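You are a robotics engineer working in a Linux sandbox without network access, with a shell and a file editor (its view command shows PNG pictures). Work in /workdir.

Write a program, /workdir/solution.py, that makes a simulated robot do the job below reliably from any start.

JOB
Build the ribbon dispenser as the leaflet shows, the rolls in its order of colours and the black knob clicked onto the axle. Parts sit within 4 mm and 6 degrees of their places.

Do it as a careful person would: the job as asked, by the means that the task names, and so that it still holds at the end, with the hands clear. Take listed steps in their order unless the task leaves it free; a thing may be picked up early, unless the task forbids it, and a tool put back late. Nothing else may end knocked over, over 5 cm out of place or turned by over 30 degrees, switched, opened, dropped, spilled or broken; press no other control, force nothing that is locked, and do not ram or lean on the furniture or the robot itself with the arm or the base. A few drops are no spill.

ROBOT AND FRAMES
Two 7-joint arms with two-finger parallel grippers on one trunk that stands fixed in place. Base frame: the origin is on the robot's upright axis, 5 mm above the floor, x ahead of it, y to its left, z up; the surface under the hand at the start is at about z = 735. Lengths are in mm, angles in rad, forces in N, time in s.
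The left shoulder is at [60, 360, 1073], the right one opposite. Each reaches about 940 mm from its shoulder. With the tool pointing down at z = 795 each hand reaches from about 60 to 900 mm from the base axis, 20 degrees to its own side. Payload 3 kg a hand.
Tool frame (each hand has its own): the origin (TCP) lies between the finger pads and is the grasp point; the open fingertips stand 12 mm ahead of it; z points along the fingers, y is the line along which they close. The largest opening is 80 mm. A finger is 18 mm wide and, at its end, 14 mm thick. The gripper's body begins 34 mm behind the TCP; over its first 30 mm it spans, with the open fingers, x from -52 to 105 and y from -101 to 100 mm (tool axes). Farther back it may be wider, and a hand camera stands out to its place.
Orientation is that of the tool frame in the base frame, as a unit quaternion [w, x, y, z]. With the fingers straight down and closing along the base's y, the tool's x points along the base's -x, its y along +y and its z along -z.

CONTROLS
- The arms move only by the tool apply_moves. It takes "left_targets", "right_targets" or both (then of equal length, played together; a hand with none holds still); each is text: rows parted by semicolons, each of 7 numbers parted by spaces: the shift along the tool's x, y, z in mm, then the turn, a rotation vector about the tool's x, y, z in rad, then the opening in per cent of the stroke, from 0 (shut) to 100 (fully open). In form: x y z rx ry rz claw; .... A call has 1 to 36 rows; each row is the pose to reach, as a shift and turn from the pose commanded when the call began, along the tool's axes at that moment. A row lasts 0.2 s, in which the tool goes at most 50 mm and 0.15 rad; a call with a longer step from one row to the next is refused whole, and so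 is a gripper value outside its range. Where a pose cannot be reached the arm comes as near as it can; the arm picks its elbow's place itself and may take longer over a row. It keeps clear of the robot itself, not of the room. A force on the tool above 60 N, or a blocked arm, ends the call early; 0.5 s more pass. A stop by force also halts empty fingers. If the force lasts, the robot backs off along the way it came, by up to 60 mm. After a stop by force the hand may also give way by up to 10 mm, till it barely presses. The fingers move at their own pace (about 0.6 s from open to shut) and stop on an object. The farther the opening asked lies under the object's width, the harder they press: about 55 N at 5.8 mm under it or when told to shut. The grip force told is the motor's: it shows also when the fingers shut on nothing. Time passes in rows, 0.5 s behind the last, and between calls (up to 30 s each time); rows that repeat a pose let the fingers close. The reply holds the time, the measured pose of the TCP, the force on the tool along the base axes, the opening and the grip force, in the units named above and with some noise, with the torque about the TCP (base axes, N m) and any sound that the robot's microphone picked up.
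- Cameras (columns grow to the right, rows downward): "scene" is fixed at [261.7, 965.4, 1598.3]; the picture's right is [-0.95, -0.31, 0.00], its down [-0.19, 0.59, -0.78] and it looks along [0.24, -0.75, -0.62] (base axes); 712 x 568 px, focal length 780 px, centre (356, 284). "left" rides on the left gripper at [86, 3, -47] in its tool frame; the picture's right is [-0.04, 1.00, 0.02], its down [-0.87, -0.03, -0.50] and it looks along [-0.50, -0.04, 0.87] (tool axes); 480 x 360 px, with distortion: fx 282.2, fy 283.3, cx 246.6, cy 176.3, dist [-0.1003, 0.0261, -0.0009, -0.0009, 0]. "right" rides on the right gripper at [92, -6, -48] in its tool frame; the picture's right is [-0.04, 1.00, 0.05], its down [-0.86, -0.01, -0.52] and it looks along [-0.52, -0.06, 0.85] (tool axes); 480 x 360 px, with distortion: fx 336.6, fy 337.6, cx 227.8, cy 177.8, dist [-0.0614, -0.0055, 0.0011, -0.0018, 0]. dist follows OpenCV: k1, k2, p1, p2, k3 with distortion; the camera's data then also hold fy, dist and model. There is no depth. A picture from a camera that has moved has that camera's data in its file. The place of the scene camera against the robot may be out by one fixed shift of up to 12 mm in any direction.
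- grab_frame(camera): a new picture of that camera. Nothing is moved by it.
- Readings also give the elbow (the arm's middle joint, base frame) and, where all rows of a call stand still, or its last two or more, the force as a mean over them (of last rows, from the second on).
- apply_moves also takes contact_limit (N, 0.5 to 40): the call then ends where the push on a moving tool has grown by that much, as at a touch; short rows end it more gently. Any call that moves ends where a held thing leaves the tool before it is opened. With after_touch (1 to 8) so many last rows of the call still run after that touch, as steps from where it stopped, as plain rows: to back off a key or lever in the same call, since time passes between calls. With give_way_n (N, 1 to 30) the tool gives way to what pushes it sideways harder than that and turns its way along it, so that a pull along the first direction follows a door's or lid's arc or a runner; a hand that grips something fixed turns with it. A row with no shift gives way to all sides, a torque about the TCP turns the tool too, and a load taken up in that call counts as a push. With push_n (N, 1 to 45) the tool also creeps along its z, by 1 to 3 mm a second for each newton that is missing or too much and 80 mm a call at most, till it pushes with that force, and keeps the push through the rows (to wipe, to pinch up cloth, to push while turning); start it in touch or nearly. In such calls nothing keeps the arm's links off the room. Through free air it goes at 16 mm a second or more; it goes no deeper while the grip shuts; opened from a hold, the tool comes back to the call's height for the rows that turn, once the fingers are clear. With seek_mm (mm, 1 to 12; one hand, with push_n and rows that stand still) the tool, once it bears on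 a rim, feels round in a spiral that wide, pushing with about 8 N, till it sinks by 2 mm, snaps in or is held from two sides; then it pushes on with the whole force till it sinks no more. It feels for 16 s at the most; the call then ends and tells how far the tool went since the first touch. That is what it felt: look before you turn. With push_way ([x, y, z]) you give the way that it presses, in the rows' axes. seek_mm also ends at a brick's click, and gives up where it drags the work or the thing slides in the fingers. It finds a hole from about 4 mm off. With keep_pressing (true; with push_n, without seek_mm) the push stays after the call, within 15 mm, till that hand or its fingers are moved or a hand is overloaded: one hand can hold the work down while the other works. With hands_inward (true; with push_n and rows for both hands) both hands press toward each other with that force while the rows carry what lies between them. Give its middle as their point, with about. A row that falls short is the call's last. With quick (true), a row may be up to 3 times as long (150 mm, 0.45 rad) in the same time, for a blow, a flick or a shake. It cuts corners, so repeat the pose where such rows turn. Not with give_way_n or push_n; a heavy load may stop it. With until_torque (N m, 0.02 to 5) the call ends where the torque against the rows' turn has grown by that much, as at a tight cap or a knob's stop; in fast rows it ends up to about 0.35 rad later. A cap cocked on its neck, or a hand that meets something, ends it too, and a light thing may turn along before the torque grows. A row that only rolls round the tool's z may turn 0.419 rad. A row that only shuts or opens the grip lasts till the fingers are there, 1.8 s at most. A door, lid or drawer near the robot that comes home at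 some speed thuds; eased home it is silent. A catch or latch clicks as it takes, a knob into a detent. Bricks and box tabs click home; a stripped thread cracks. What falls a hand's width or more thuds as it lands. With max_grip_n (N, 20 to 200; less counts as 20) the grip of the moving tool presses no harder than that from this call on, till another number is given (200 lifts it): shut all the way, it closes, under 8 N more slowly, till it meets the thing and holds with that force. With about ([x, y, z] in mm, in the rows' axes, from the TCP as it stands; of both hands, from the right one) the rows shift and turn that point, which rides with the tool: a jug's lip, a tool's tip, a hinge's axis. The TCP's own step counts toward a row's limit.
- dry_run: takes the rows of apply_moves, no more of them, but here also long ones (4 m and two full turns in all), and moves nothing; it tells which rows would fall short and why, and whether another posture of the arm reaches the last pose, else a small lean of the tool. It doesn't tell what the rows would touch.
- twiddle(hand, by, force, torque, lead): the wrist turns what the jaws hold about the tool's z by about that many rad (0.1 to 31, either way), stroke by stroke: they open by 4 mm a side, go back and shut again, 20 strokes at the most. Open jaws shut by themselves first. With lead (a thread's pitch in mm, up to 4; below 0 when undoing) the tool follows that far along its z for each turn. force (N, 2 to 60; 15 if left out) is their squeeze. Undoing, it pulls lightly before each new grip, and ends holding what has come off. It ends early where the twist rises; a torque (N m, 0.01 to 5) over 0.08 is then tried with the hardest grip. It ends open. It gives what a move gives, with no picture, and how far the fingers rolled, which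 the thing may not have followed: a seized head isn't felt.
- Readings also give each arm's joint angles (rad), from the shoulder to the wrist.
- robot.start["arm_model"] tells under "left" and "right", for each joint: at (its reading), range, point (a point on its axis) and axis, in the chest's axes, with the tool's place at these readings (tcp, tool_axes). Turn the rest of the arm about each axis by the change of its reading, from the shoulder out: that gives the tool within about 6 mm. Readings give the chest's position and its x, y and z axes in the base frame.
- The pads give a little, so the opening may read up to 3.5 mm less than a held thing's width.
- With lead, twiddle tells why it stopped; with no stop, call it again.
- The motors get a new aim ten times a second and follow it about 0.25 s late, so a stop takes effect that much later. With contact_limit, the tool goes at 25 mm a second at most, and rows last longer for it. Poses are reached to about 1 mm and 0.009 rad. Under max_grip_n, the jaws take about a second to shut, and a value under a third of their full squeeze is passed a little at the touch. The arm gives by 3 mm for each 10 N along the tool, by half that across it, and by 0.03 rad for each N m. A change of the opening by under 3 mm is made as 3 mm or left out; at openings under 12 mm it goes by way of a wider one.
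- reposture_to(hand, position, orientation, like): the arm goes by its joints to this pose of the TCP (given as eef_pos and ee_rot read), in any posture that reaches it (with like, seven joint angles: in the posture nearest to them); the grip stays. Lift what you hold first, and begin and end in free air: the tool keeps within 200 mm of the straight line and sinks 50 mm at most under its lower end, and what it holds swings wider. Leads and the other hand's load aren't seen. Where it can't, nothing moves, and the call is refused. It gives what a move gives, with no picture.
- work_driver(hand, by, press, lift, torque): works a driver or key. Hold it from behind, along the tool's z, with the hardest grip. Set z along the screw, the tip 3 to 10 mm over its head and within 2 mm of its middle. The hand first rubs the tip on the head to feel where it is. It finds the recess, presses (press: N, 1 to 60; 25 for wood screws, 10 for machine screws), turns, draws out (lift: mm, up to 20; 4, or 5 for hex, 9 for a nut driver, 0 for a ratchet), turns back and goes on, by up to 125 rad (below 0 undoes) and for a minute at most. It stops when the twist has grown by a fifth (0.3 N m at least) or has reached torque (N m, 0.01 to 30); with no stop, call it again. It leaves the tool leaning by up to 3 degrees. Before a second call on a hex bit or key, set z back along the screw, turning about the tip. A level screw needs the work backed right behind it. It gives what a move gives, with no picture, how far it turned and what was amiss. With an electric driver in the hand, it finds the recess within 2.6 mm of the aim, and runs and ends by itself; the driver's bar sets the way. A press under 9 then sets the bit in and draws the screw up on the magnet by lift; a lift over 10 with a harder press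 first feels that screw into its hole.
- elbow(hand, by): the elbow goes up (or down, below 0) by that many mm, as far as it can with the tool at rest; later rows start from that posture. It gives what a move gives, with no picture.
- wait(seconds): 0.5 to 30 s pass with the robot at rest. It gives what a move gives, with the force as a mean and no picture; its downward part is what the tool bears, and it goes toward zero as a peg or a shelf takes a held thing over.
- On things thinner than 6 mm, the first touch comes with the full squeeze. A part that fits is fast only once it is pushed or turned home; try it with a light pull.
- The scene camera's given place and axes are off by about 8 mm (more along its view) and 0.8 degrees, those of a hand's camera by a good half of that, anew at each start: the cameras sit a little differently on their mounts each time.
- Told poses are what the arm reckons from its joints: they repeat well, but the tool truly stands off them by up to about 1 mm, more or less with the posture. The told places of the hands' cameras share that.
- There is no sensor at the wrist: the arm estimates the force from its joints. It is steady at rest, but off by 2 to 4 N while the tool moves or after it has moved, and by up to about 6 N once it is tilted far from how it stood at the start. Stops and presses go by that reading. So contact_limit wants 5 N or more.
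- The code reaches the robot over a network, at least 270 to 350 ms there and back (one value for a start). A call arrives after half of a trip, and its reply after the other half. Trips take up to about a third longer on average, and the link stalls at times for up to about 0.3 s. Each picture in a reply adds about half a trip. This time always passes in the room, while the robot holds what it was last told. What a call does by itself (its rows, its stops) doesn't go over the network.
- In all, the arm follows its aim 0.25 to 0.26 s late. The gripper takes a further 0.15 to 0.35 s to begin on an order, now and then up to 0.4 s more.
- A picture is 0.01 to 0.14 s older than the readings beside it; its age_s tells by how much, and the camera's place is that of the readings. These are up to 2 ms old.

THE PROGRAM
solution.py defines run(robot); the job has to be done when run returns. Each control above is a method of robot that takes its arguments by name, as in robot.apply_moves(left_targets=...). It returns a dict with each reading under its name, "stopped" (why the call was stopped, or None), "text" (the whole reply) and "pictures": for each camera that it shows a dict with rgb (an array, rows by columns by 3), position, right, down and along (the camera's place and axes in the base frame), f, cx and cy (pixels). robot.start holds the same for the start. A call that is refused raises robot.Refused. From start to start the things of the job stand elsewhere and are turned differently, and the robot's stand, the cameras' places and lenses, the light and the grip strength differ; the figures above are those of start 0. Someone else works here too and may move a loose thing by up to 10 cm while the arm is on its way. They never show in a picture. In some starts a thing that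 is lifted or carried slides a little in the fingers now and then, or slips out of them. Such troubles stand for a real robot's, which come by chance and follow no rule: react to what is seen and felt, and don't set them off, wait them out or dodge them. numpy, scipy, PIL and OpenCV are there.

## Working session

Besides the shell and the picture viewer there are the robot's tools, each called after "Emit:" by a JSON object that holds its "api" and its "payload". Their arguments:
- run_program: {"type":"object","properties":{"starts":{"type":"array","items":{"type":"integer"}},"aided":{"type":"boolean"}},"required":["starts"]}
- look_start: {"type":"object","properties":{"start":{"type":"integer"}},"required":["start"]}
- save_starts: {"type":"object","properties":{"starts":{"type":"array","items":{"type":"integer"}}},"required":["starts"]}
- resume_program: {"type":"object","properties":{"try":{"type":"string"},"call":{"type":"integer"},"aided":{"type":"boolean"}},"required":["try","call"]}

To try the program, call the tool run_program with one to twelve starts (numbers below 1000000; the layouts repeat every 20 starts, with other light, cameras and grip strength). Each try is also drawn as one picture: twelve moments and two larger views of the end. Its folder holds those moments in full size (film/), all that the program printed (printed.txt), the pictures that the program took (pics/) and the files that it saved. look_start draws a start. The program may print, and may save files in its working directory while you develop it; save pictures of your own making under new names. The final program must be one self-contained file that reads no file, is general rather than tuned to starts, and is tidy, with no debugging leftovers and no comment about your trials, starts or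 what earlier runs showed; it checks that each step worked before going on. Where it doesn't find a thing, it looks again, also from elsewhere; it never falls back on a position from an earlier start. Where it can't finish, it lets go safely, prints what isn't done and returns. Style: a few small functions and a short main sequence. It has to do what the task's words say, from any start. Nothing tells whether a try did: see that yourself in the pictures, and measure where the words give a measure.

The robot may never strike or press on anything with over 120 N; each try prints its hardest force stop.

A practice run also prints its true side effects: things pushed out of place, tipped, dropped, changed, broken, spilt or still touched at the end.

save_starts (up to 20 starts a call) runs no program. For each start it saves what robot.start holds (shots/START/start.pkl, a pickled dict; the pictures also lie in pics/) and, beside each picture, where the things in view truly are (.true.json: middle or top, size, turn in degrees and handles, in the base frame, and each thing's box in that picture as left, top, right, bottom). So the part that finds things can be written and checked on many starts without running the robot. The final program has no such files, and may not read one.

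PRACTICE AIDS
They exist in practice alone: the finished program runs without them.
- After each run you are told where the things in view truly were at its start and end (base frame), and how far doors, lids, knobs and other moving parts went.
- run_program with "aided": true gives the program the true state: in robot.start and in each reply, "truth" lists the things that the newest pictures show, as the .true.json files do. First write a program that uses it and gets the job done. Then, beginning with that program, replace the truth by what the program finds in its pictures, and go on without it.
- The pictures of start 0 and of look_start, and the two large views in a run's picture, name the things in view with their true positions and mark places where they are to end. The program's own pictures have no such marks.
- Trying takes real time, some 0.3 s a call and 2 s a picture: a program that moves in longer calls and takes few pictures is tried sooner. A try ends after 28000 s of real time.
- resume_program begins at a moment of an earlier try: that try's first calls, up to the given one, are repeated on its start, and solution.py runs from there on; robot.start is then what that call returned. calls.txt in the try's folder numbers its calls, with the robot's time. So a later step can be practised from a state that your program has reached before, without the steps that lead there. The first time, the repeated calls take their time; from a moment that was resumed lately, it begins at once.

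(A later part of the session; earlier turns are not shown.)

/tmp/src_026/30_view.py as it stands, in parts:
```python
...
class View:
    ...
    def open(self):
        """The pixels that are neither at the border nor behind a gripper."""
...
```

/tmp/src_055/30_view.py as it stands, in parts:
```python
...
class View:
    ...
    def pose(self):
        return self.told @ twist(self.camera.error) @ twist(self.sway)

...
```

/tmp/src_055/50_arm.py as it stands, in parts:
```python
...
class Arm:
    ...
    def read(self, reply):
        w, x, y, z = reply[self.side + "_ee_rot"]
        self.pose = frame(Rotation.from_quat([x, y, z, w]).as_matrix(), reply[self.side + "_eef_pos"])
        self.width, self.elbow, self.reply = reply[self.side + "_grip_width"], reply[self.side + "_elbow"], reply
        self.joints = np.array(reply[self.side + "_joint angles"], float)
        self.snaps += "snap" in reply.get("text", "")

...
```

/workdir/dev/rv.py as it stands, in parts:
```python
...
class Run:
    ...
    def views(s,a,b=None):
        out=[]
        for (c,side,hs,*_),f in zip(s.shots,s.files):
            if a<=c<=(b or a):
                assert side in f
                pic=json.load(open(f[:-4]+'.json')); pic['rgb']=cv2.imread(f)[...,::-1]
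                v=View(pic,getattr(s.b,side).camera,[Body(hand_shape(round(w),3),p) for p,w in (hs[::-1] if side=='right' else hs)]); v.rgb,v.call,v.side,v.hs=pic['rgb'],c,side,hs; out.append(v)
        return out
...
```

```bash
cd /workdir && cat src/35_fit.py src/40_parts.py; cat dev/drop.py
```

```text
# ---------------------------------------------------------------- fitting shapes to pictures

# A leeway's columns are the shifts and turns, in a body's own axes, by which it may be off.
LOOSE = np.diag([10, 10, 10, 0.2, 0.2, 0.2])
LEVEL = np.diag([10, 10, 10, 1e-4, 1e-4, 0.2])
GROUNDED = np.diag([10, 10, 1e-3, 1e-4, 1e-4, 0.2])
MOUNT_ERROR = np.diag([4, 4, 7, 0.01, 0.01, 0.01])
SWAY = np.diag([0.3, 0.3, 0.3, 0.001, 0.001, 0.001])


def likeness(shape, poses, views, level, count):
    """How well a shape matches the views at each of many poses, from 0 to 1."""
    edges, patches, materials = shape.samples(count), np.float32(shape.spots[:, :6]), shape.spots[:, 6].astype(int)
    kinds = np.float32(materials[:, None] == np.unique(materials))
    sums, colours = np.zeros((2, len(poses))), np.zeros((2, len(poses), kinds.shape[1]))
    for view in views:
        shown = np.flatnonzero(view.shows(poses[:, :3, 3]))
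        for some in np.array_split(shown, len(shown) * count // 60000 + 1):
            local = np.float32(inv(view.pose) @ poses[some])
            axes, origin = np.ascontiguousarray(local[:, :3, :3].transpose(0, 2, 1)), local[:, None, :3, 3]
            eye = -(axes * origin).sum(2)
            points, facing = outline(edges, eye)
            points, along = points @ axes + origin, edges[:, 3:6] @ axes
            direction = direction_of(along[..., :2] * points[..., 2:] - points[..., :2] * along[..., 2:])
            at = view.index(view.lens(points))
            seen = facing & view.usable[at]
            fresh = np.float32(seen & ~view.explained[(direction, *at)])
            sums[:, some] += (view.edge_maps[level][(direction, *at)] * fresh).sum(1), (seen + fresh).sum(1) / 2
            at = view.index(view.lens(patches[:, :3] @ axes + origin))
            seen = ramp(unit(eye) @ patches[:, 3:].T + ~patches[:, 3:].any(1), 0.15, 0.65) * view.usable[at]
            colours[:, some] += (view.materials[(materials, *at)] * seen) @ kinds, seen @ kinds
    coloured = colours[0].sum(1) / (colours[1].sum(1) + 0.1 * len(patches))
    none_lacking = ramp((colours[0] + 1) / (colours[1] + 1), 0.1, 0.5).min(1)
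    return sums[0] / (sums[1] + 0.2 * count) * coloured * none_lacking


def search(shape, seeds, views, leeway, ground):
    """The few poses, near any of the seeds and on the ground if one is given, at which a shape matches best."""
    def rate(poses, level, count):
        return likeness(shape, poses, views, level, count) * (ground.allows(poses) if ground else 1)

    random = np.random.default_rng(0)
    extent = np.ptp(shape.corners, axis=0)
    poses, scores = seeds, rate(seeds, 0, 40)
    for step, (keep, size) in enumerate(((400, 1), (150, 0.7), (60, 0.5), (30, 0.3), (15, 0.2), (8, 0.1))):
        parents = distinct(poses, scores, keep, extent.max())
        poses = np.repeat(parents, 5000 // (1 + step) // len(parents), axis=0)
        noise = random.normal(0, [0.6, 0.6, 0.6, 0.4, 0.4, 0.4], (len(poses), 6)) @ leeway.T
        noise *= size * random.uniform(0.2, 1.5, (len(poses), 1))
        noise[::5, 0] *= max(1, extent[0] / 35)
        if ground:
            noise[::2, 3:] = poses[::2, 2, :3] * noise[::2, 5:]
            poses[::7, :2, :3] *= -1
        poses[:, :3, 3] += np.einsum("nij,nj->ni", poses[:, :3, :3], noise[:, :3])
        poses[:, :3, :3] = poses[:, :3, :3] @ Rotation.from_rotvec(noise[:, 3:]).as_matrix()
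        poses = np.concatenate([parents, poses])
        poses[:, 2, 3] -= ground.misfit(poses, shape, 2 + 10 * size) if ground else 0
        scores = rate(poses, int(step > 1), 90 + 40 * step)
    return distinct(poses, scores, 4, extent.max())


def distinct(poses, scores, count, extent):
    """The best poses, leaving out those next to a better one and not taking too many from one place."""
    best = np.argsort(-scores)[:count * 20 + 2000]
    poses, scores, kept = poses[best], scores[best] + 1e-9, []
    while len(kept) < count and scores.any():
        kept.append(poses[np.argmax(scores)])
        turned, apart = np.linalg.norm(poses[:, :3, ::3] - kept[-1][:3, ::3], axis=1).T
        scores = scores * ((apart > 6) | (turned * extent > 12)) * np.exp(-1.2 / count * (apart < 25 + extent / 2))
    return np.array(kept)


def sight(body, view, others, reach):
    """A body's visible edge points in a view: where, their pull per mm, their miss in pixels, their weight."""
    points, edges = view.visible(body, others)
    off_the_ground = (points[:, 2] > body.corners[:, 2].min() + 1.2) | (edges[:, 13] != WOOD) | body.held
    points, edges = points[off_the_ground], edges[off_the_ground]
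    if not len(points):
        return points, points, np.zeros(0), np.zeros(0)
    pixels = view.project(points)
    per_mm = np.stack([view.project(points + 0.01 * axis) - pixels for axis in (X, Y, Z)], axis=2) / 0.01
    along = np.einsum("nij,nj->ni", per_mm, edges[:, 3:6] @ body.pose[:3, :3].T)
    outward = unit(along)[:, ::-1] * [1, -1]
    inside = view.project(carry(body.pose, edges[:, :3] - 0.5 * (edges[:, 6:9] + edges[:, 9:12])))
    outward *= np.where(((pixels - inside) * outward).sum(1, keepdims=True) < 0, -1, 1)
    miss, weight = view.find_edges(pixels, unit(along), outward, edges[:, 13], reach)
    return points, np.einsum("ni,nij->nj", outward, per_mm), miss, weight


def leverage(pose, points, pull):
    """How the points' pixels follow a small shift and turn of a frame, in its own axes."""
    return np.c_[pull @ pose[:3, :3], np.cross(points - pose[:3, 3], pull) @ pose[:3, :3]]


def fit(leeways, views, others=(), reaches=(6, 4, 3, 2, 2), calibrate=False):
    """Move bodies, each within its leeway, until their edges lie on those in the views.

    Each view may sway a little. To calibrate, the cameras' errors and the bodies' size are found as
    well; the factor by which the size changed is returned.
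    """
    cameras = list({view.camera: None for view in views}) if calibrate else []
    slots = {item: slice(6 * i, 6 * i + 6) for i, item in enumerate([*leeways, *views, *cameras])}
    state = np.concatenate([np.zeros(6 * len(leeways)), *[v.sway for v in views], *[c.error for c in cameras], [0]])
    starts = {body: (body.pose, body.shape) for body in leeways}
    spread = block_diag(*leeways.values(), *[SWAY] * len(views), *[MOUNT_ERROR] * len(cameras), 0.05)
    prior = inv(spread @ spread.T)
    for reach in reaches:
        sightings = []
        for view, body in itertools.product(views, leeways):
            points, pull, miss, weight = sight(body, view, {*others, *leeways} - {body}, reach)
            row = np.zeros((len(points), len(state)))
            row[:, slots[body]] = leverage(body.pose, points, pull)
            row[:, slots[view]] = -leverage(view.pose, points, pull)
            if calibrate:
                row[:, slots[view.camera]] = row[:, slots[view]]
                row[:, -1] = (pull * (points - body.pose[:3, 3])).sum(1)
            sightings.append((row, miss, weight))
        state = state + robust_step(*map(np.concatenate, zip(*sightings)), prior, state, reach)
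        for body, (pose, shape) in starts.items():
            body.pose, body.shape = pose @ twist(state[slots[body]]), shape.scaled(1 + state[-1])
        for view in views:
            view.sway = state[slots[view]]
        for camera in cameras:
            camera.error = state[slots[camera]]
    for body in leeways:
        body.support = support(body, views, {*others, *leeways} - {body})
    for view in views:
        view.sway = np.zeros(6)
    return 1 + state[-1]


def robust_step(rows, miss, weight, prior, state, reach):
    """A least-squares step that gives little heed to edges which lie far off the rest."""
    step = np.zeros(len(state))
    for scale in np.linspace(0.8, 0.3, 6) * reach:
        heed = weight / (1 + ((miss - rows @ step) / scale) ** 2) ** 2
        step = np.linalg.solve(rows.T @ (rows * heed[:, None]) + prior, rows.T @ (heed * miss) - prior @ state)
    return step


def support(body, views, others):
    """The share of a body's visible edges that the views bear out."""
    _, pull, miss, weight = (np.concatenate(column) for column in zip(*[sight(body, v, others, 2.5) for v in views]))
    near = np.abs(miss) < np.maximum(1, 0.5 * np.linalg.norm(pull, axis=1))
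    return np.sum(near * np.minimum(2 * weight, 1)) / (len(miss) + 5) / body.shape.clarity


def locate(body, seeds, views, leeway, others=(), ground=None):
    """Put a body at the pose, near any of the seeds, that the views bear out best; a long one is also tried shifted."""
    def trial(pose):
        body.pose = pose
        fit({body: leeway}, views, others, (4, 3, 2, 2))
        possible = not ground or ground.allows(body.pose) and not ground.misfit(body.pose[None], body.shape, 3.5)[0]
        return body.pose, body.support, likeness(body.shape, body.pose[None], views, 1, 300)[0] * possible

    def best(*trials):
        return max(trials, key=lambda tried: tried[1] * tried[2])

    found = best(*map(trial, search(body.shape, seeds, views, leeway, ground)))
    if np.ptp(body.shape.corners[:, 0]) > 100:
        shifted = found[0] @ np.array([shift(x) for x in range(-45, 46) if abs(x) > 2])
        found = best(found, *map(trial, distinct(shifted, likeness(body.shape, shifted, views, 1, 400), 2, 0)))
    body.pose, body.support, body.score = found


def calibrate(body, views):
    """Find the cameras' errors from many views of one body; returns the body's change of size."""
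    for view in views:
        alone = Body(body.shape)
        locate(alone, body.pose[None], [copy.copy(view)], LEVEL)
        if gap(alone.pose, body.pose)[1] < 10:
            view.sway = between(view.pose, body.pose @ inv(alone.pose) @ view.pose)
    return fit({body: LEVEL}, views, reaches=(4, 4, 3, 3, 2, 2), calibrate=True)


# ---------------------------------------------------------------- parts and how they can be held

PLAY = 13.0
SPINS = [turn(X, angle) for angle in range(0, 360, 15)]
HALF_TURN = turn(Z, 180)
LEANS = (-90, -60, -45, -30, -15, 0, 15, 30, 45, 60, 90)


@functools.lru_cache(maxsize=None)
def hand_points(width):
    """Points on the gripper as it closes on a thing of this width; the corners come first."""
    wide, shut = hand_shape(width + PLAY), hand_shape(width)
    lattice = np.mgrid[-52.5:111:4.5, -103.5:104:4.5, -59.2:12:4.5].reshape(3, -1).T
    skin = lattice[np.abs(wide.depth(lattice) - 2.25) < 2.25]
    return np.float32(np.vstack([wide.corners, wide.edges[::3, :3], shut.edges[shut.edges[:, 2] > 9, :3], skin]))


def grasps(width, points, yaws, leans):
    """Tool poses in a part's frame, with the width to close on and a cost that prefers the first points."""
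    return [(shift(*point) @ aimed(yaw, lean), width, 0.7 * rank)
            for (rank, point), yaw, lean in itertools.product(enumerate(points), yaws, leans)]


class Fixture(Body):
    """One of the large things that stand level on the table."""

    rests, leeway, round = (SAME,), LEVEL, False

    def __init__(self, name, shape, guess):
        super().__init__(shape, shift(*guess))
        self.name = name


class Part(Body):
    """A part of the kit.

    rests: the ways it can lie, the usual one first
    leanings: the ways it may be propped against something after a fall
    twins: the turns that leave it looking the same
    landmark: the point of it that shows best
    tipping: how far it may be tilted when it is let go
    seat: its pose in the dispenser
    way_in, lead: along which direction of the dispenser it is put in, and from how far off
    entry, asides: the poses, against the seat, through which it gets there, and how they are varied if it does not
    caught: so near the end of its way it is past every rim
    snug: it has little play in its seat
    watched: along which directions the other hand looks at it when it is held
    """

    rests, leanings, leeway, twins, landmark, tipping = (SAME,), (), LOOSE, (SAME,), np.zeros(3), 0
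    way_in, lead, caught, snug, watched, needs_snap = -Z, 0, 5.5, True, [(X, -X)], False

    def __init__(self, name, shape, scale, holds, seat=(0, 0, 0)):
        super().__init__(shape.scaled(scale))
        self.name, self.seat, self.lead = name, shift(*np.multiply(seat, scale)), self.lead * scale
        self.entry = [shift(*(-short * self.way_in)) for short in (self.lead, -1)]
        self.asides = [SAME] + [shift(*carry(turn(self.way_in, 60 * k), 1.8 * Y)) for k in (0, 2, 4, 3, 5, 1)]
        self.width, self.stays, self.move, self.done = 0, (), None, False
        self.points, self.round = np.float32(self.shape.edges[:, :3]), len(self.twins) >= len(SPINS)
        holds = [(frame(pose[:3, :3], scale * pose[:3, 3]), round(scale * width), cost) for pose, width, cost in holds]
        self.grasps = [g for g in holds if self.shape.depth(carry(g[0], hand_points(g[1] + 4))).max() < -1]

    def settle(self, relief):
        """Take out a tilt that is too small to tell, the meaningless spin of a round part, and any sinking in."""
        axes = self.pose[:3, :3]
        upright = axes[:, np.argmax(np.abs(axes[2]))]
        tilt = np.cross(upright, Z) * np.sign(upright[2])
        if np.ptp(np.cross(tilt, self.corners)[:, 2]) < 4:
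            axes = Rotation.from_rotvec(tilt).as_matrix() @ axes
        if self.round and abs(axes[2, 0]) < 0.99:
            level = unit(np.cross(Z, axes[:, 0]))
            axes = np.c_[axes[:, 0], level, np.cross(axes[:, 0], level)]
        pose = frame(axes, self.pose[:3, 3])
        self.pose = shift(z=np.clip(-relief.lean.gaps(pose[None], self.points).min(), 0, 2)) @ pose


class Base(Part):
    leeway, watched = LEVEL, [(Y, -Y)]

    def __init__(self, scale):
        holds = grasps(59.8, [(0, 0, z) for z in (24.5, 26, 28)], (0, 180), range(-30, 31, 15))
        super().__init__("base", base_shape(), scale, holds)


class Cheek(Part):
    """It is laid askew against the end divider, dipped in with one corner, pushed to the slot's end, set upright."""

    rests, twins, lead = (SAME, turn(Y, 90), turn(X, 90)), (SAME, HALF_TURN), 23
    leanings = [turn(Y, tilt) @ turn(X, spin) for tilt in (25, 45, 65) for spin in (0, 90, 180, 270)]

    def __init__(self, scale, end):
        holds = (grasps(9.8, [(0, 0, 22), (0, -14, 24), (0, 14, 24), (0, -20, 28), (0, 20, 28)], (-90, 90), LEANS)
                 + grasps(55.8, [(0, 0, 22), (-11.5, 0, 20), (11.5, 0, 20)], (0, 180), LEANS))
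        seat = (end * SLOT_X, 0, FLOOR_Z + CHEEK_HEIGHT / 2)
        super().__init__("left cheek" if end < 0 else "right cheek", cheek_shape(), scale, holds, seat)
        corner = shift(0, 27.9 * scale, -36 * scale)
        steps = ((0.7, -2.5, 23, 6, 0.75), (0.7, -2.5, 17, 6, 0.75),
                 (-1.7, -2.5, 14.5, 6, 0.75), (-1.7, -2.5, 8.5, 6, 0.75),
                 (-1.3, 1.6, 8.5, 6, -0.2), (-1.3, 1.6, 7.5, 0, -0.2), (-1.1, 1, -1, 0, -0.2))
        self.entry = [shift(end * x, y, z * scale) @ turn(Z, -end * skew) @ corner @ turn(X, -tilt) @ inv(corner)
                      for x, y, z, tilt, skew in steps]
        self.asides = [turn(Z, end * skew) for skew in (0, -0.4, 0.4, -0.8, 0.8)]


class Roll(Part):
    rests, twins, tipping, lead = (SAME, turn(Y, 90)), SPINS + [HALF_TURN @ spin for spin in SPINS], 8, 30
    leanings, snug = (turn(Y, 30), turn(Y, 60)), False

    def __init__(self, scale, colour, pocket):
        leans = (-90, -65, -43, -35, -25, -17, -10, 0, 10, 17, 25, 35, 43, 65, 90)
        holds = grasps(50, [(0, 0, 4), (0, 0, 7), (-6, 0, 4), (6, 0, 4)], [0], leans)
        seat = ((pocket - 2.5) * PITCH, 0, AXLE_Z)
        super().__init__(list(HUES)[colour] + " roll", roll_shape(colour), scale, holds, seat)


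class Axle(Part):
    twins, way_in, lead, watched, landmark = SPINS, -X, 206, [(Y, -Y), (-Z,)], 95 * X
    leanings = turn(Y, 20), turn(Y, -20)

    def __init__(self, scale):
        holds = (grasps(22, [(98, 0, z) for z in (0, 2, 4, 6)], (0, 180), (-25, -12, 0, 15, 25, 40))
                 + grasps(8, [(x, 0, z) for z in (3, 6, 8) for x in (10, 40, 70, -20)], (0, 180), (-20, 0, 20)))
        super().__init__("axle", axle_shape(), scale, holds, (0.7, 0, AXLE_Z))
        self.asides = [SAME, shift(z=2.5)]


class Knob(Part):
    rests, twins, tipping, way_in, lead = (turn(Y, 90), SAME, turn(Y, -90)), SPINS, 17, X, 22
    watched, needs_snap = [(-X - Y, -X + Y)], True

    def __init__(self, scale):
        points = [(-4, 0, 3), (-4, 0, 5), (-7.5, 0, 0), (-7.5, 0, 4.5), (7.5, 0, 3)]
        holds = grasps(22, points, (0, 180), (-75, -60, -52, -42, -25, 0, 25, 35, 45, 65, 90))
        by_its_ends = [(pose, width, 6) for pose, width, _ in grasps(17, [(0, 0, 4), (0, 0, 11)], (-90, 90), [0])]
        super().__init__("knob", knob_shape(), scale, holds + by_its_ends, (-100.2, 0, AXLE_Z))


class Rail(Part):
    rests, twins, lead = (SAME, turn(X, 90)), (SAME, HALF_TURN, turn(X, 180), turn(Y, 180)), 20
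    leanings, watched, caught = [turn(Y, 20) @ rest for rest in rests], [(Y, -Y)], 8

    def __init__(self, scale):
        points = [(x, 0, z) for z in (3, 6, 9, 11.5, 13.5) for x in sorted(range(-90, 91, 15), key=abs)]
        holds = grasps(21.8, points, [0], (0, -20, 20))
        super().__init__("rail", rail_shape(), scale, holds, (0, 0, FLOOR_Z + CHEEK_HEIGHT + 5.9))



# practice only: the program itself lets go of parts on their way, to exercise the recovery
_rng, _due = np.random.default_rng(), {}
_ODDS = dict(Base=0.3, Cheek=0.5, Roll=0.3, Axle=0.7, Knob=1.0, Rail=0.7)
_send = Arm.send
def _dropping(self, poses, **options):
    part = DBG["bench"].load(self)
    if part and part.name not in _due: _due[part.name] = _rng.random() < _ODDS[type(part).__name__]
    if part and _due[part.name] and not options and len(poses) > 5 and gap(self.aim, poses[-1])[0] > 60 and _rng.random() < 0.7:
        _due[part.name], k = False, int(_rng.integers(1, len(poses) - 1))
        if _send(self, poses[:k]):
            self.opening = min(self.width + 15, STROKE); _send(self, poses[k:k + 3])
            log("DROP", part.name, self.pose[:3, 3].round(), carry(inv(DBG["bench"].base.pose), self.pose[:3, 3]).round())
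            _send(self, [shift(z=z) @ self.aim for z in (20, 40)]); self.opening = 0; _send(self, [self.aim] * 3)
            self.reply["stopped"] = "practice drop"
        return False
    return _send(self, poses, **options)
Arm.send = _dropping
```

```bash
cd /workdir && cat src/30_view.py && cat /tmp/w1.py && cat dev/rv.py && ls runs | tail -12
```

```text
# ---------------------------------------------------------------- pictures

DIRECTIONS = 12


def ramp(value, low, high):
    return np.clip((value - low) / (high - low), 0, 1)


def blur(image, sigma):
    return cv2.GaussianBlur(image, (0, 0), sigma)


def direction_of(run):
    return np.rint(np.arctan2(run[..., 1], run[..., 0]) * (DIRECTIONS / np.pi)).astype(int) % DIRECTIONS


def hue_match(hue, name):
    return np.abs((hue - HUES[name] + 180) % 360 - 180)


def neutral_colour(rgb, earlier):
    """The colour in which this picture shows grey things; it is sought near that of the earlier pictures."""
    pixels = cv2.resize(rgb, (80, 60), interpolation=cv2.INTER_AREA).reshape(-1, 3) + 1.0
    pixels = pixels[pixels.sum(1) > 0.6 * np.percentile(pixels.sum(1), 95)]
    colour = np.median(earlier, axis=0) if earlier else np.full(3, 170.0)
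    for limit in (0.12,) if earlier else (0.35, 0.15, 0.1):
        grey = pixels[np.ptp(np.log(pixels / colour), axis=1) < limit]
        colour = np.median(grey, axis=0) if len(grey) > 300 else colour
    return colour


def told_pose(picture):
    axes = np.transpose([picture["right"], picture["down"], picture["along"]])
    return frame(Rotation.from_matrix(axes).as_matrix(), picture["position"])


class View:
    """One picture of a hand camera, with its lens and its pose."""

    def __init__(self, picture, camera, hands):
        self.told, self.camera, self.hands, self.sway = told_pose(picture), camera, hands, np.zeros(6)
        self.focal = (picture["f"], picture.get("fy", picture["f"]))
        self.centre = (picture["cx"], picture["cy"])
        self.distortion = [float(k) for k in picture.get("dist", [0] * 5)]
        camera.greys.append(neutral_colour(picture["rgb"], camera.greys))
        self.image = blur((picture["rgb"] / camera.greys[-1]).astype(np.float32), 0.7)
        self.size = np.array(self.image.shape[1::-1])
        self.explained = np.zeros((DIRECTIONS, *self.image.shape[:2]), bool)

    @property
    def pose(self):
        return self.told @ twist(self.camera.error) @ twist(self.sway)

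    def lens(self, local):
        """Pixels of points given in the camera's frame."""
        depth = np.maximum(local[..., 2], 1)
        x, y = local[..., 0] / depth, local[..., 1] / depth
        k1, k2, p1, p2, k3 = self.distortion
        r = np.minimum(x * x + y * y, 1.8)
        gain = 1 + r * (k1 + r * (k2 + r * k3)) + np.clip(2 * (p1 * y + p2 * x), -0.1, 0.1)
        return np.stack([(x * gain + p2 * r) * self.focal[0] + self.centre[0],
                         (y * gain + p1 * r) * self.focal[1] + self.centre[1]], axis=-1)

    def project(self, points):
        return self.lens(carry(inv(self.pose), points))

    def index(self, pixels):
        whole = np.clip(pixels + 0.5, 0, self.size - 1).astype(np.int32)
        return whole[..., 1], whole[..., 0]

    def shows(self, points):
        return self.usable[self.index(self.project(points))]

    def visible(self, body, others):
        """The edge points of a body that nothing hides, and their edge rows."""
        eye = self.pose[:3, 3]
        local, seen = outline(body.shape.edges, carry(inv(body.pose), eye))
        points = carry(body.pose, local)
        seen = seen & self.shows(points)
        for other in {body, *others, *self.hands[1:]}:
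            seen[seen] = ~other.hides(eye, points[seen] + 2.5 * unit(eye - points[seen]) * (other is not body))
        return points[seen], body.shape.edges[seen]

    def explain(self, bodies):
        """Note which edges belong to known bodies, so that a search passes them over."""
        marks = np.zeros(self.explained.shape, np.uint8)
        for body in bodies:
            points, edges = self.visible(body, bodies)
            pixels = self.project(points)
            run = self.project(points + edges[:, 3:6] @ body.pose[:3, :3].T) - pixels
            marks[((direction_of(run) + np.c_[-1:2]) % DIRECTIONS, *self.index(pixels))] = 1
        self.explained = np.array([cv2.dilate(layer, np.ones((3, 3))) > 0 for layer in marks])

    def usable(self):
        """The pixels that are neither at the border nor behind a gripper."""
        grid = np.mgrid[1.5:self.size[0]:4, 1.5:self.size[1]:4].T
        matrix = np.array([[self.focal[0], 0, self.centre[0]], [0, self.focal[1], self.centre[1]], [0, 0, 1]])
        flat = cv2.undistortPoints(grid.reshape(-1, 1, 2), matrix, np.array(self.distortion))[:, 0]
        far = carry(self.pose, 200 * np.c_[flat, np.ones(len(flat))])
        clear = ~self.hands[0].hides(self.pose[:3, 3], far).reshape(grid.shape[:2])
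        return np.pad(clear[1:-1, 1:-1], 1).repeat(4, 0).repeat(4, 1)

    def contrast(self):
        """Brightness and two colour differences, against the brightness nearby."""
        mix = np.float32([[0.33, 0.34, 0.33], [1.2, 0, -1.2], [-0.6, 1.2, -0.6]])
        return self.image @ mix.T / np.sqrt(blur(self.image.mean(2), 8) + 0.05)[..., None]

    def edge_maps(self):
        """How much each pixel looks like an edge of each direction, with wide and with narrow leeway."""
        dy, dx = np.gradient(blur(self.contrast, 0.7), axis=(0, 1))
        tensor = ((dx + 1j * dy) ** 2).sum(2)
        strength, angle = np.sqrt(np.abs(tensor)), np.angle(tensor) / 2
        strength = ramp(strength, 0.006, 0.04) * (strength / (cv2.dilate(strength, np.ones((3, 3))) + 1e-6)) ** 2
        maps = [np.float32(strength * np.sin(angle - k * np.pi / DIRECTIONS) ** 12) for k in range(DIRECTIONS)]
        return [np.float16([blur(cv2.dilate(m, np.ones((size, size))), size / 4) for m in maps]) for size in (7, 3)]

    def materials(self):
        """How much each pixel looks like wood, plain grey, black, steel and each ribbon."""
        hue, saturation, value = cv2.split(cv2.cvtColor(self.image + 0.02, cv2.COLOR_RGB2HSV))
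        plain = ramp(saturation, 0.3, 0.15)
        maps = [ramp(saturation, 0.17, 0.33) * ramp(np.abs(hue - 31), 28, 17), plain * ramp(value, 0.25, 0.45),
                ramp(value, 0.6, 0.35) * ramp(saturation, 0.45, 0.28), ramp(saturation, 0.4, 0.15)]
        vivid = saturation * (1 + 0.25 * ramp(value, 0.95, 1.3))  # glare washes a colour out
        for name in HUES:
            leeway = {"red": 11.5, "orange": 9, "yellow": 9}.get(name, 20)
            maps.append(ramp(hue_match(hue, name), 2 * leeway, leeway) * ramp(vivid * leeway ** 0.75, 2.6, 3.8))
        return np.float16(maps)

    def find_edges(self, pixels, along, outward, materials, reach):
        """For each pixel the offset to the likeliest edge across it, and how clear that edge is."""
        offsets = np.arange(-reach - 1, reach + 1.1, 0.5)
        grid = pixels[:, None] + offsets[:, None] * outward[:, None]
        profile = sum(cv2.remap(self.contrast, np.float32(grid + k * along[:, None]), None, cv2.INTER_CUBIC)
                      for k in (-1.5, 0, 1.5)) / 3
        change = profile[:, 2:] - profile[:, :-2]
        slope = np.linalg.norm(change, axis=2)
        change[materials == STEEL] = np.maximum(change[materials == STEEL], 0)
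        for material, mix in ((STEEL, (0.6, 1, 0)), (BLACK, (1, 1, 0)), (PLAIN, (-1, 0.25, 0))):
            slope[materials == material] = np.maximum(change[materials == material] @ mix, 0)
        inner, offsets = slope[:, 1:-1], offsets[2:-2]
        peaks = (inner >= slope[:, :-2]) & (inner > slope[:, 2:])
        best = np.argmax(peaks * np.sqrt(inner) * np.exp(-(offsets / reach) ** 2), axis=1)
        rows = np.arange(len(best))
        before, at, after = slope[rows, best], slope[rows, best + 1], slope[rows, best + 2]
        fine = 0.25 * (before - after) / np.minimum(before - 2 * at + after, -1e-9)
        glow = 0.45 * (materials == PLAIN)
        return offsets[best] + np.clip(fine, -0.5, 0.5) - glow, ramp(at, 0.008, 0.035) * peaks[rows, best]


class Camera:
    """What is known of one hand's camera: its told pose on the hand, the error of that, its colour cast."""

    def __init__(self, mount):
        self.mount, self.error, self.greys = mount, np.zeros(6), []


exec(open('/workdir/dev/rv.py').read())
def log(*a): pass
ims=[]
for d in sys.argv[2:]:
    r=Run(d); b=r.b; old=[a.wall[1,3] for a in b.arms]; vs=r.views(0,r.shots[9][0]); b.things=b.things[1:4]
    find_table(b,vs); n=b.off_table[2].pose
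    print(d,'old',np.round(old),'new',np.round([a.wall[1,3] for a in b.arms]),[round(float((heading(o.pose[:,0])+45)%90-45),1) for o in b.off_table[:3]],'near',n[0,3],'gap',round(-carry(inv(n),np.vstack([x.corners for x in b.boards]))[:,1].max()))
    v=vs[0]; im=np.ascontiguousarray(v.rgb[...,::-1])
    for o in b.off_table[:3]:
        for p in v.project(carry(o.pose,np.c_[-700:701:15]*X)): cv2.circle(im,tuple(map(int,np.clip(p,-999,999))),2,(0,0,255),-1)
    im=np.ascontiguousarray(cv2.resize(im,(256,192),interpolation=cv2.INTER_AREA)[::-1,::-1]); cv2.putText(im,d,(3,14),0,.45,(0,255,255)); ims.append(im)
pickle.dump(ims,open(sys.argv[1],'wb'))
exec(open('/workdir/dev/common.py').read())
import json
class R0: start=pickle.load(open('/workdir/shots/0/start.pkl','rb'))
_d=open('/workdir/dev/debug.py').read(); exec(_d[_d.index('def restore'):_d.index('_run0 = run')]); exec(_d[_d.index('def desc'):_d.index('def log')])
def log(*a): print(*map(fmt,a))
class Run:
    def __init__(s,name,call=None):
        s.dir=f'/workdir/runs/{name}'; s.ck,s.shots=pickle.load(open(s.dir+'/ck.pkl','rb'))[:2]
        s.files=[f for f in sorted(glob.glob(s.dir+'/pics/*.png'),key=lambda f:int(f.split('/')[-1].split('_')[0])) if '/000_' not in f]
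        s.at(call or min(s.ck))
    def at(s,call):
        s.b=Bench(R0); s.parts=restore(s.b,s.ck[max([k for k in s.ck if k<=call] or [min(s.ck)])]); return s.b
    def views(s,a,b=None):
        out=[]
        for (c,side,hs,*_),f in zip(s.shots,s.files):
            if a<=c<=(b or a):
                assert side in f
                pic=json.load(open(f[:-4]+'.json')); pic['rgb']=cv2.imread(f)[...,::-1]
                v=View(pic,getattr(s.b,side).camera,[Body(hand_shape(round(w),3),p) for p,w in (hs[::-1] if side=='right' else hs)]); v.rgb,v.call,v.side,v.hs=pic['rgb'],c,side,hs; out.append(v)
        return out
def crop(v,bodies,others,half=30,sc=6,at=None):
    im=draw(v,bodies,sc,others)[::-1,::-1]; raw=draw(v,[],sc)[::-1,::-1]
    c=(v.project(bodies[0].pose[:3,3] if at is None else at)*sc).astype(int); h=half*sc
    cut=lambda m: cv2.getRectSubPix(np.ascontiguousarray(m),(2*h,2*h),(float(c[0]),float(c[1])))[::-1,::-1]
    g=lambda m: np.uint8(255*(m/255.)**0.6)
    return g(cut(im))
exec(_d[_d.index('def truth_error'):_d.index('def overlay')]); DBG=dict(truth=[])
def moment(r,call):
    st=[s for s in r.shots if s[0]<=call][-1]; r.b=b=Bench(R0); r.parts=restore(b,st[4]); DBG['truth']=st[3]
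    for a,(p,w) in zip(b.arms,st[2]): a.pose,a.width=p,w
    return b,r.parts
052_start200
052_start203
052_start206
052_start209
052_start219
054_start203
055_start203
056_start227
056_start230
056_start231
056_start233
056_start238
```

```bash
cd /workdir && cat src/10_geom.py && sed -n '/def hand_shape/,/^$/p' src/25_kit.py && cat dev/debug.py && cat dev/fake.py dev/whole.py
```

```text
"""Builds the ribbon dispenser.

The hand cameras' pictures are matched with edge models of the kit to find the parts, and the leaflet
tells the order of colours. The base is stood within reach of both hands; then cheeks, rolls, axle,
knob and rail are put in by sight and touch, and each is looked at in its place before the next.
"""

import collections
import contextlib
import copy
import functools
import itertools

import cv2
import numpy as np
from scipy.linalg import block_diag
from scipy.optimize import linear_sum_assignment
from scipy.spatial import ConvexHull
from scipy.spatial.transform import Rotation

# ---------------------------------------------------------------- poses (4 x 4, mm)

X, Y, Z = np.eye(3)
SAME = np.eye(4)


def unit(v):
    return v / (np.linalg.norm(v, axis=-1, keepdims=True) + 1e-12)


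def frame(axes=np.eye(3), origin=(0, 0, 0)):
    pose = np.eye(4)
    pose[:3, :3], pose[:3, 3] = axes, origin
    return pose


def shift(x=0.0, y=0.0, z=0.0):
    return frame(origin=(x, y, z))


def turn(axis, degrees):
    return frame(Rotation.from_rotvec(axis * np.radians(degrees)).as_matrix())


def inv(pose):
    return np.linalg.inv(pose)


def carry(pose, points):
    return np.asarray(points) @ pose[:3, :3].T + pose[:3, 3]


def twist(six):
    """The pose for a shift and a rotation vector."""
    return frame(Rotation.from_rotvec(six[3:]).as_matrix(), six[:3])


def between(a, b):
    """The shift and rotation vector that lead from a to b, in a's axes."""
    step = inv(a) @ b
    return np.r_[step[:3, 3], Rotation.from_matrix(step[:3, :3]).as_rotvec()]


def gap(a, b):
    """How far two poses are apart, in mm and in degrees."""
    step = between(a, b)
    return np.linalg.norm(step[:3]), np.degrees(np.linalg.norm(step[3:]))


def heading(v):
    return np.degrees(np.arctan2(v[..., 1], v[..., 0]))


def aimed(yaw, lean=0.0):
    """The tool pointing down with its camera looking toward yaw, then leant so that the camera rises."""
    return turn(Z, yaw) @ turn(Y, lean + 180)


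def hand_shape(opening, margin=0):
    """The gripper in its tool frame: the fingers and, with a little to spare, body, wrist and camera."""
    inner, wide, thick, tip = opening / 2 - margin, 9.5 + margin, 14 + 2 * margin, FINGERTIP + margin
    end = list(itertools.product(((wide, -9), (wide, tip - 2.5), (wide - 3, tip)), (0, thick)))
    shank = ((7, -9), (thick, -9), (7, -36), (thick + 12, -28), (thick + 12, -36))
    solids = [box((-22, 22), (-105, 105), (-110, -32)), box((-56, -22), (-20, 20), (-88, -41)),
              box((-48, 48), (-48, 48), (-230, -105))]
    for e in BOTH:
        solids.append(Solid([(side * x, e * (inner + y), z) for side in BOTH for (x, z), y in end]))
        solids.append(Solid([(side * (wide + 1), e * (inner + y), z) for side in BOTH for y, z in shank]))
    if not margin:
        solids += [box((72, 110), (-22, 22), (-85, -46)), box((22, 72), (-8, 8), (-100, -70))]
    return Shape(solids)



# ================= development hooks
import pickle, time, os, sys, json
np.set_printoptions(precision=2, suppress=True, linewidth=250)
DBG = dict(calls=0, truth=[], n=0, shots=[], bench=None, clock=0)
def desc(a, T):
    yaw = heading(T[:3, 1]) - 90; l = turn(Z, -yaw) @ T
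    return f"{a.side[0]}({T[0,3]:.0f},{T[1,3]:.0f},{T[2,3]:.0f} y{yaw:.0f} l{np.degrees(np.arctan2(l[2,0],-l[0,0])):.0f} d{np.linalg.norm(a.wrist(T)[0]-a.shoulder):.0f} r{a.wrist(T)[2]:.0f})"
def fmt(v):
    if isinstance(v, Move): return f"w{v.width} {desc(v.arm,v.start)}>{desc(v.arm,v.end)}" + (" via" if v.lies is not None else "")
    if isinstance(v, Body): return f"{v.name} s{v.support:.2f}" + (f" e{truth_error(v)}" if DBG["truth"] and isinstance(v, Part) else "")
    if isinstance(v, np.ndarray) and v.shape == (6,): return str(np.r_[v[:3], np.degrees(v[3:])].round(1))
    if isinstance(v, (float, np.floating)): return "%.2f" % v
    if isinstance(v, tuple): return "(" + " ".join(map(fmt, v)) + ")"
    return str(v)
def log(*a):
    if isinstance(a[-1], list) and isinstance(a[-1][0], View):
        b, views, a = a[1], a[-1], a[:-1]
        if a[0] == "find": a += (b.score, b.pose[:3, 3].round(1), b.pose[:3, 0])
        if a[0] != "find" or not a[2] or a[3] not in (230, 300): overlay(a[0] + " " + b.name, [b], [v for v in views if v.shows(b.pose[:3, 3])] or views, DBG["bench"].things)
    with open("log.txt", "a") as f: f.write(f"[{DBG['calls']} {DBG['clock']:.0f}s] " + " ".join(map(fmt, a)) + "\n")
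class Spy:
    def __init__(self, robot): self.r = robot; self.start = robot.start; self.Refused = robot.Refused
    def __getattr__(self, name):
        f = getattr(self.r, name)
        def call(**k):
            DBG["calls"] += 1
            try: r = f(**k)
            except self.Refused as e: log("   REFUSED", name, str(e)[:150]); raise
            DBG["clock"] = r.get("clock", DBG["clock"])
            if name == "grab_frame":
                DBG["truth"] = r.get("truth", []); b = DBG["bench"]
                DBG["shots"].append((DBG["calls"], k["camera"], [(a.pose, a.width) for a in b.arms], DBG["truth"], state(b) if hasattr(b, "parts") else None))
            elif name == "dry_run":
                if "every row" not in r["text"]: log("   dry:", r["text"][:260].replace("\n", " "))
            else:
                if DBG["bench"].right.room(r.get("right_elbow", [0, 0, 0])) < 160: log("   ELBOW", name, DBG["bench"].right.room(r["right_elbow"]), r["right_elbow"], r["right_eef_pos"], r["right_joint angles"])
                extra = [l for l in r["text"].split("\n") if not l.startswith(("left_", "right_", "clock", "chest", "left joints", "right joints"))]
                if r["stopped"] or "reach" in r["text"] or any(w in r["text"].lower() for w in ("leant", "click", "thud", "heard", "microphone")) or "push_n" in k: log("   move:", {x: y for x, y in k.items() if "targets" not in x and x != "push_way"}, " | ".join(extra).replace("the commanded pose now lies on the row's line, as far along as the tool got", "").replace("the force on the tool changed by as much as was asked", "touch").replace("the commanded pose is now the measured one", "=measured")[:420], *[s[0] + str(np.r_[r[s + "_wrist_force"], r[s + "_ft_torque"]]) + str(np.round(r[s + "_eef_pos"])) for s in ("left",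 "right") if s + "_targets" in k or "push_n" in k])
            return r
        return call
_init = Bench.__init__
def _binit(self, robot): _init(self, Spy(robot)); DBG["bench"] = self
Bench.__init__ = _binit
def truth_error(p):
    ts = [t for t in DBG["truth"] if p.name.split()[-1] in t["name"]]
    c = p.corners; own = (p.shape.corners.max(0) + p.shape.corners.min(0)) / 2
    return min((carry(p.pose, own) - t["centre"] for t in ts), key=np.linalg.norm).round(1) if ts else None
def overlay(tag, bodies, views, others):
    ims = []
    for v in views[:4]:
        im = cv2.resize(np.uint8(np.clip(v.image[..., ::-1] * 190, 0, 255)), None, fx=1.6, fy=1.6, interpolation=cv2.INTER_CUBIC)
        for b in bodies:
            P, _, m, w = sight(b, v, {*bodies, *others} - {b}, 2)
            if len(P):
                for p, e, w1 in zip(v.project(P), m, w): cv2.circle(im, tuple((((p + .5) * 1.6 - .5) * 8).astype(int)), 5, (255, 0, 0) if w1 < .3 else (0, 255, 0) if abs(e) < .8 else (0, 0, 255), -1, cv2.LINE_AA, 3)
        ims.append(im[::-1, ::-1])
    if len(ims) == 3: ims.append(ims[0] * 0)
    DBG["n"] += 1
    if ims: cv2.imwrite(f"f{DBG['calls']:03d}_{tag.replace(' ','_')}.jpg", np.vstack([np.hstack(ims[i:i + 2]) for i in range(0, len(ims), 2)]), [cv2.IMWRITE_JPEG_QUALITY, 80])
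_follow = follow
def follow(bench, body, views):
    r = _follow(bench, body, views)
    if isinstance(body, Part): overlay("follow " + body.name, [body], views, bench.things)
    return r
_survey = survey
def survey(bench):
    bench.parts = _survey(bench); return bench.parts
def state(bench):
    parts = bench.parts
    def who(h): return None if h is None else bench.boards.index(h) if h in bench.boards else getattr(h, "side", "base")
    return dict(table=bench.table, scale=parts[0].lead / type(parts[0]).lead, order=[list(HUES).index(p.name.split()[0]) for p in parts[2:8]], rev=True, walls=[a.wall for a in bench.arms],
              flags=[(p.done, p.needs_snap) for p in [bench.base, *parts]], known=[p in bench.things for p in parts],
              arms=[(a.aim, a.opening, a.camera.error, np.median(a.camera.greys, axis=0), a.camera.mount) for a in bench.arms],
              things=[(t.offset, who(t.holder), getattr(t, "width", 0)) for t in [bench.base, bench.leaflet, *bench.boards, *parts]])
def checkpoint(bench):
    bench.robot.wait(seconds=0.5)
    DBG.setdefault("ck", {})[DBG["calls"]] = state(bench); import resource; log("checkpoint", resource.getrusage(0).ru_maxrss >> 10)

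def restore(bench, st):
    s = st["scale"]; bench.table = st["table"]
    for a, (aim, op, err, grey, mount) in zip(bench.arms, st["arms"]): a.aim, a.opening, a.camera.error, a.camera.greys, a.camera.mount = aim, op, err, [grey] * 20, mount
    bench.base, bench.leaflet, bench.boards = Base(s), Fixture("leaflet", leaflet_shape(), X), [Fixture("board", roll_board_shape().scaled(s), X), Fixture("board", parts_board_shape().scaled(s), X)]
    bench.scale = s
    parts = [Cheek(s, -1), Cheek(s, 1), *[Roll(s, c, 5 - i if st.get("rev") else i) for i, c in enumerate(st["order"])], Axle(s), Knob(s), Rail(s)]
    bench.things = [bench.base, bench.leaflet, *bench.boards, *parts]
    for t, (off, who, w) in zip(bench.things, st["things"]): t.offset, t.holder, t.width = off, bench.boards[who] if isinstance(who, int) else who and getattr(bench, who), w
    for p, f in zip([bench.base, *parts], st.get("flags", ())): p.done, p.needs_snap = f
    for a, o in zip(bench.arms, st.get("walls", ())): a.wall = o @ (HALF_TURN if a.sign * o[0, 0] < 0 else SAME)
    for p, k in zip(parts, st.get("known", ())):
        if not k: bench.things.remove(p)
    return parts

_run0 = run
def run(robot):
    try: _run0(robot)
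    except Exception:
        import traceback; log("CRASH", traceback.format_exc()[-700:]); print("CRASH", traceback.format_exc()[-200:])
    pickle.dump((DBG.get("ck"), DBG["shots"]), open("ck.pkl", "wb")); import resource; log("cpu", time.process_time(), "rss", resource.getrusage(0).ru_maxrss >> 10)
exec(open('/tmp/ik.py').read())
def log(*a):
    if VERB: print(*map(fmt,a))
VERB=False
class Fake:
    start=R0.start
    class Refused(Exception): pass
    def __init__(s):
        s.K={k:Linkage(s.start['arm_model'][k],chest) for k in('left','right')}
        s.q={k:np.array(s.start[k+'_joint angles'],float) for k in s.K}; s.cmd={k:fkj(s.K[k],s.q[k])[0] for k in s.K}; s.reset()
    def reset(s): s.els=[]; s.sways=[]; s.calls=0; s.elb=0
    def reply(s,text=''):
        r=dict(stopped=None,text=text); s.calls+=1
        for k in s.K:
            T,_,el=fkj(s.K[k],s.q[k]); r.update({k+'_ee_rot':np.roll(Rotation.from_matrix(T[:3,:3]).as_quat(),1),k+'_eef_pos':T[:3,3],k+'_grip_width':80,k+'_elbow':el,k+'_joint angles':s.q[k].tolist()})
        return r
    def poses(s,k,t): return [s.cmd[k]@twist(np.array(r.split(),float)[:6]) for r in t.split(';')]
    def apply_moves(s,**kw):
        k=[k for k in s.K if k+'_targets' in kw][0]; P=s.poses(k,kw[k+'_targets'])
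        s.q[k],els,ok=real(s.K[k],s.q[k],fine(s.cmd[k],P,2),.02,.3); s.els+=list(els); s.cmd[k]=P[-1] if ok else fkj(s.K[k],s.q[k])[0]
        if VERB: print('  rows',len(P),ok,s.cmd[k][:3,3].round(),s.q[k],els[-1].round())
        return s.reply('' if ok else 'out of reach')
    def dry_run(s,**kw):
        k=[k for k in s.K if k+'_targets' in kw][0]; ok=real(s.K[k],s.q[k],fine(s.cmd[k],s.poses(k,kw[k+'_targets']),8),.02,.3)[2]
        if VERB and not ok: print('  dry fails')
        return dict(text='every row is in reach' if ok else '')
    def reposture_to(s,hand,position,orientation,like):
        G=frame(Rotation.from_quat(np.roll(orientation,-1)).as_matrix(),position); K=s.K[hand]
        q,_,ok=real(K,like,[G]*3,.05,.3,60)
        if not ok: raise s.Refused()
        A=s.cmd[hand]; S=[fkj(K,s.q[hand]+(q-s.q[hand])*t) for t in np.linspace(0,1,9)]; s.els+=[x[2] for x in S]
        if gap(A,G)[0]<3: s.sways.append(max(gap(G,x[0])[0] for x in S))
        s.q[hand],s.cmd[hand]=q,G
        if VERB: print('  repost',G[:3,3].round(),q,s.sways[-1:])
        return s.reply()
    def elbow(s,hand,by):
        K=s.K[hand]; z0=fkj(K,s.q[hand])[2][2]; s.elb+=1
        for _ in range(40):
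            q=s.q[hand]; _,J,el=fkj(K,q); n=np.linalg.svd(J)[2][-1]*.05
            c=max((real(K,q+d,[s.cmd[hand]],.02,.3)[0] for d in(n,-n)),key=lambda q:fkj(K,q)[2][2]); z=fkj(K,c)[2][2]
            if z<el[2]+.2 or z>z0+by: break
            s.q[hand]=c
        if VERB: print('  elbow',s.q[hand])
        return s.reply()
def fresh(run='050_start160',call=664):
    global _r
    if '_r' not in globals(): _r=Run(run)
    st=[x for x in _r.shots if x[0]<=call][-1]; F=Fake(); b=Bench(F); parts=restore(b,st[4])
    for a in b.arms: a.read(F.reply()); a.aim=a.pose
    b.picture=lambda arm: type('V',(),dict(pose=arm.pose@arm.camera.mount))
    b.park(*b.arms); F.reset(); return F,b,parts
exec(open('/workdir/dev/fake.py').read())
import io
def checkpoint(b): pass
follow=lambda *a,**k: True
support=lambda *a,**k: 1
def fit(d,*a,**k):
    for p in d: p.support=.9
def find(b,p,*a,**k): p.support,p.score=.9,.7; return True
def hole_is_behind(bench,knob):
    axis, centre = knob.pose[:3, 0], knob.pose[:3, 3]
    bench.look(bench.nearest(centre), centre, [e * axis - 1.1 * Z for e in BOTH], past=bench.besides(knob)); return False
def squeeze(b,k,s): k.needs_snap=False
_pick=pick
def pick(b,p,m): m.arm.want=m.width; _pick(b,p,m)
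_read=Arm.read
def rd(s,r):
    _read(s,r); s.width=getattr(s,'opening',80) or getattr(s,'want',0)
    if hasattr(s,'least'): s.least=min(s.least,s.room(s.elbow))
Arm.read=rd
_rel=release
def release(a,p): _rel(a,p); a.want=0
_park=Bench.park; TW=[]
def park(s,*arms):
    for a in arms:
        if a.twisted and sys._getframe(1).f_code.co_name=='travel': TW.append(desc(a,a.pose))
    _park(s,*arms)
Bench.park=park
_rp=Arm.reposture; BIG=[]
def rp(s,pose,j):
    q=s.joints; _rp(s,pose,j)
    if np.abs(q-s.joints).max()>1.3: BIG.append((s.side,q.round(1).tolist()))
Arm.reposture=rp
E=pickle.load(open('/tmp/edges.pkl','rb'))
for seed in map(int,sys.argv[1:]):
    k=seed%20; VERB=len(sys.argv)==2; rng=np.random.default_rng(seed); r=Run(E[k][0]); F=Fake(); b=Bench(F); parts=restore(b,r.ck[min(r.ck)]); t=time.time(); TW.clear(); BIG.clear()
    J=shift(*rng.uniform(-1,1,3)*[15,15,10])@shift(650)@turn(Z,rng.uniform(-3,3))@shift(-650) if seed>=20 else SAME; b.table+=J[2,3]
    for x in b.things:
        if not x.holder: x.pose=J@x.pose
    for a in b.arms: a.read(F.reply()); a.aim=a.pose; a.wall=J@a.wall; a.least=999
    b.picture=lambda arm: type('V',(),dict(pose=arm.pose@arm.camera.mount))
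    o=io.StringIO()
    try:
        with contextlib.redirect_stdout(sys.stdout if VERB else o): build(b,[b.base,*parts])
        res='built'
    except Trouble as e: res=f'FAILED {e} {[p.name for p in parts if not p.done][0]}'
    if res!='built': b.parts=parts; pickle.dump([(t.offset,t.holder and (b.things.index(t.holder) if t.holder in b.things else t.holder.side)) for t in b.things]+[b.table,[a.wall for a in b.arms]],open(f'/tmp/fail_{seed}.pkl','wb'))
    print(seed,res,F.calls,f'{time.time()-t:.0f}s',[round(a.least) for a in b.arms],'tucks',len(F.sways),F.elb,TW,BIG,o.getvalue().replace('Trying again, as','').replace('\n',''),flush=True)
```

```bash
cd /workdir && cat dev/ls_pics.py && cat > /tmp/ov.py <<'E'
exec(open('/workdir/dev/rv.py').read())
def log(*a): pass
rows=[]
for d in sys.argv[1:]:
    r=Run(d); b=r.b; vs=r.views(0,r.shots[9][0])
    print(d,[np.round(a.wall[:2,3]) for a in b.arms],[x.pose[:2,3].round() for x in b.boards], b.table)
    ims=[cv2.resize(np.ascontiguousarray(v.rgb[::-1,::-1,::-1]),(280,210),interpolation=cv2.INTER_AREA) for v in vs]
    rows+= [np.hstack(ims[:5]),np.hstack(ims[5:])]
cv2.imwrite('/tmp/s.png',np.vstack(rows))
E
python3 /tmp/ov.py 056_start231 056_start238
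```

```text
import glob,json,numpy as np,sys,cv2
d,t0,t1=sys.argv[1],float(sys.argv[2]),float(sys.argv[3])
calls=[l.split() for l in open(f'/workdir/runs/{d}/calls.txt')]
gf=[c for c in calls if c[3]=='grab_frame']
fs=sorted(glob.glob(f'/workdir/runs/{d}/pics/*.json'),key=lambda f:int(f.split('/')[-1].split('_')[0]))
fs=[f for f in fs if '/000_' not in f]
ims=[]
for c,f in zip(gf,fs):
    if t0<float(c[1])<t1:
        j=json.load(open(f)); p=np.array(j['position']);a=np.array(j['along']); q=p+a*(750-p[2])/a[2]
        if len(sys.argv)>4: print(f"{c[0]} {c[1]} {f.split('/')[-1][:-5]} {p.round().astype(int)} -> {q[:2].round().astype(int)}")
        im=np.ascontiguousarray(cv2.resize(cv2.imread(f[:-5]+'.png'),(256,192),interpolation=cv2.INTER_AREA)[::-1,::-1])
        cv2.putText(im,f"{f.split('/')[-1][:-5]} {c[1]}",(3,14),0,0.45,(0,255,255),1); ims.append(im)
while len(ims)%6: ims.append(ims[0]*0)
cv2.imwrite('/tmp/s.png',np.vstack([np.hstack(ims[i:i+6]) for i in range(0,len(ims),6)])); print(len(ims))
056_start231 [array([750., 730.]), array([  750., -1000.])] [array([730., 160.]), array([ 731., -435.])] 746.1662678050246
056_start238 [array([750., 758.]), array([  750., -1000.])] [array([735., 189.]), array([ 737., -439.])] 732.1373458196535
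```

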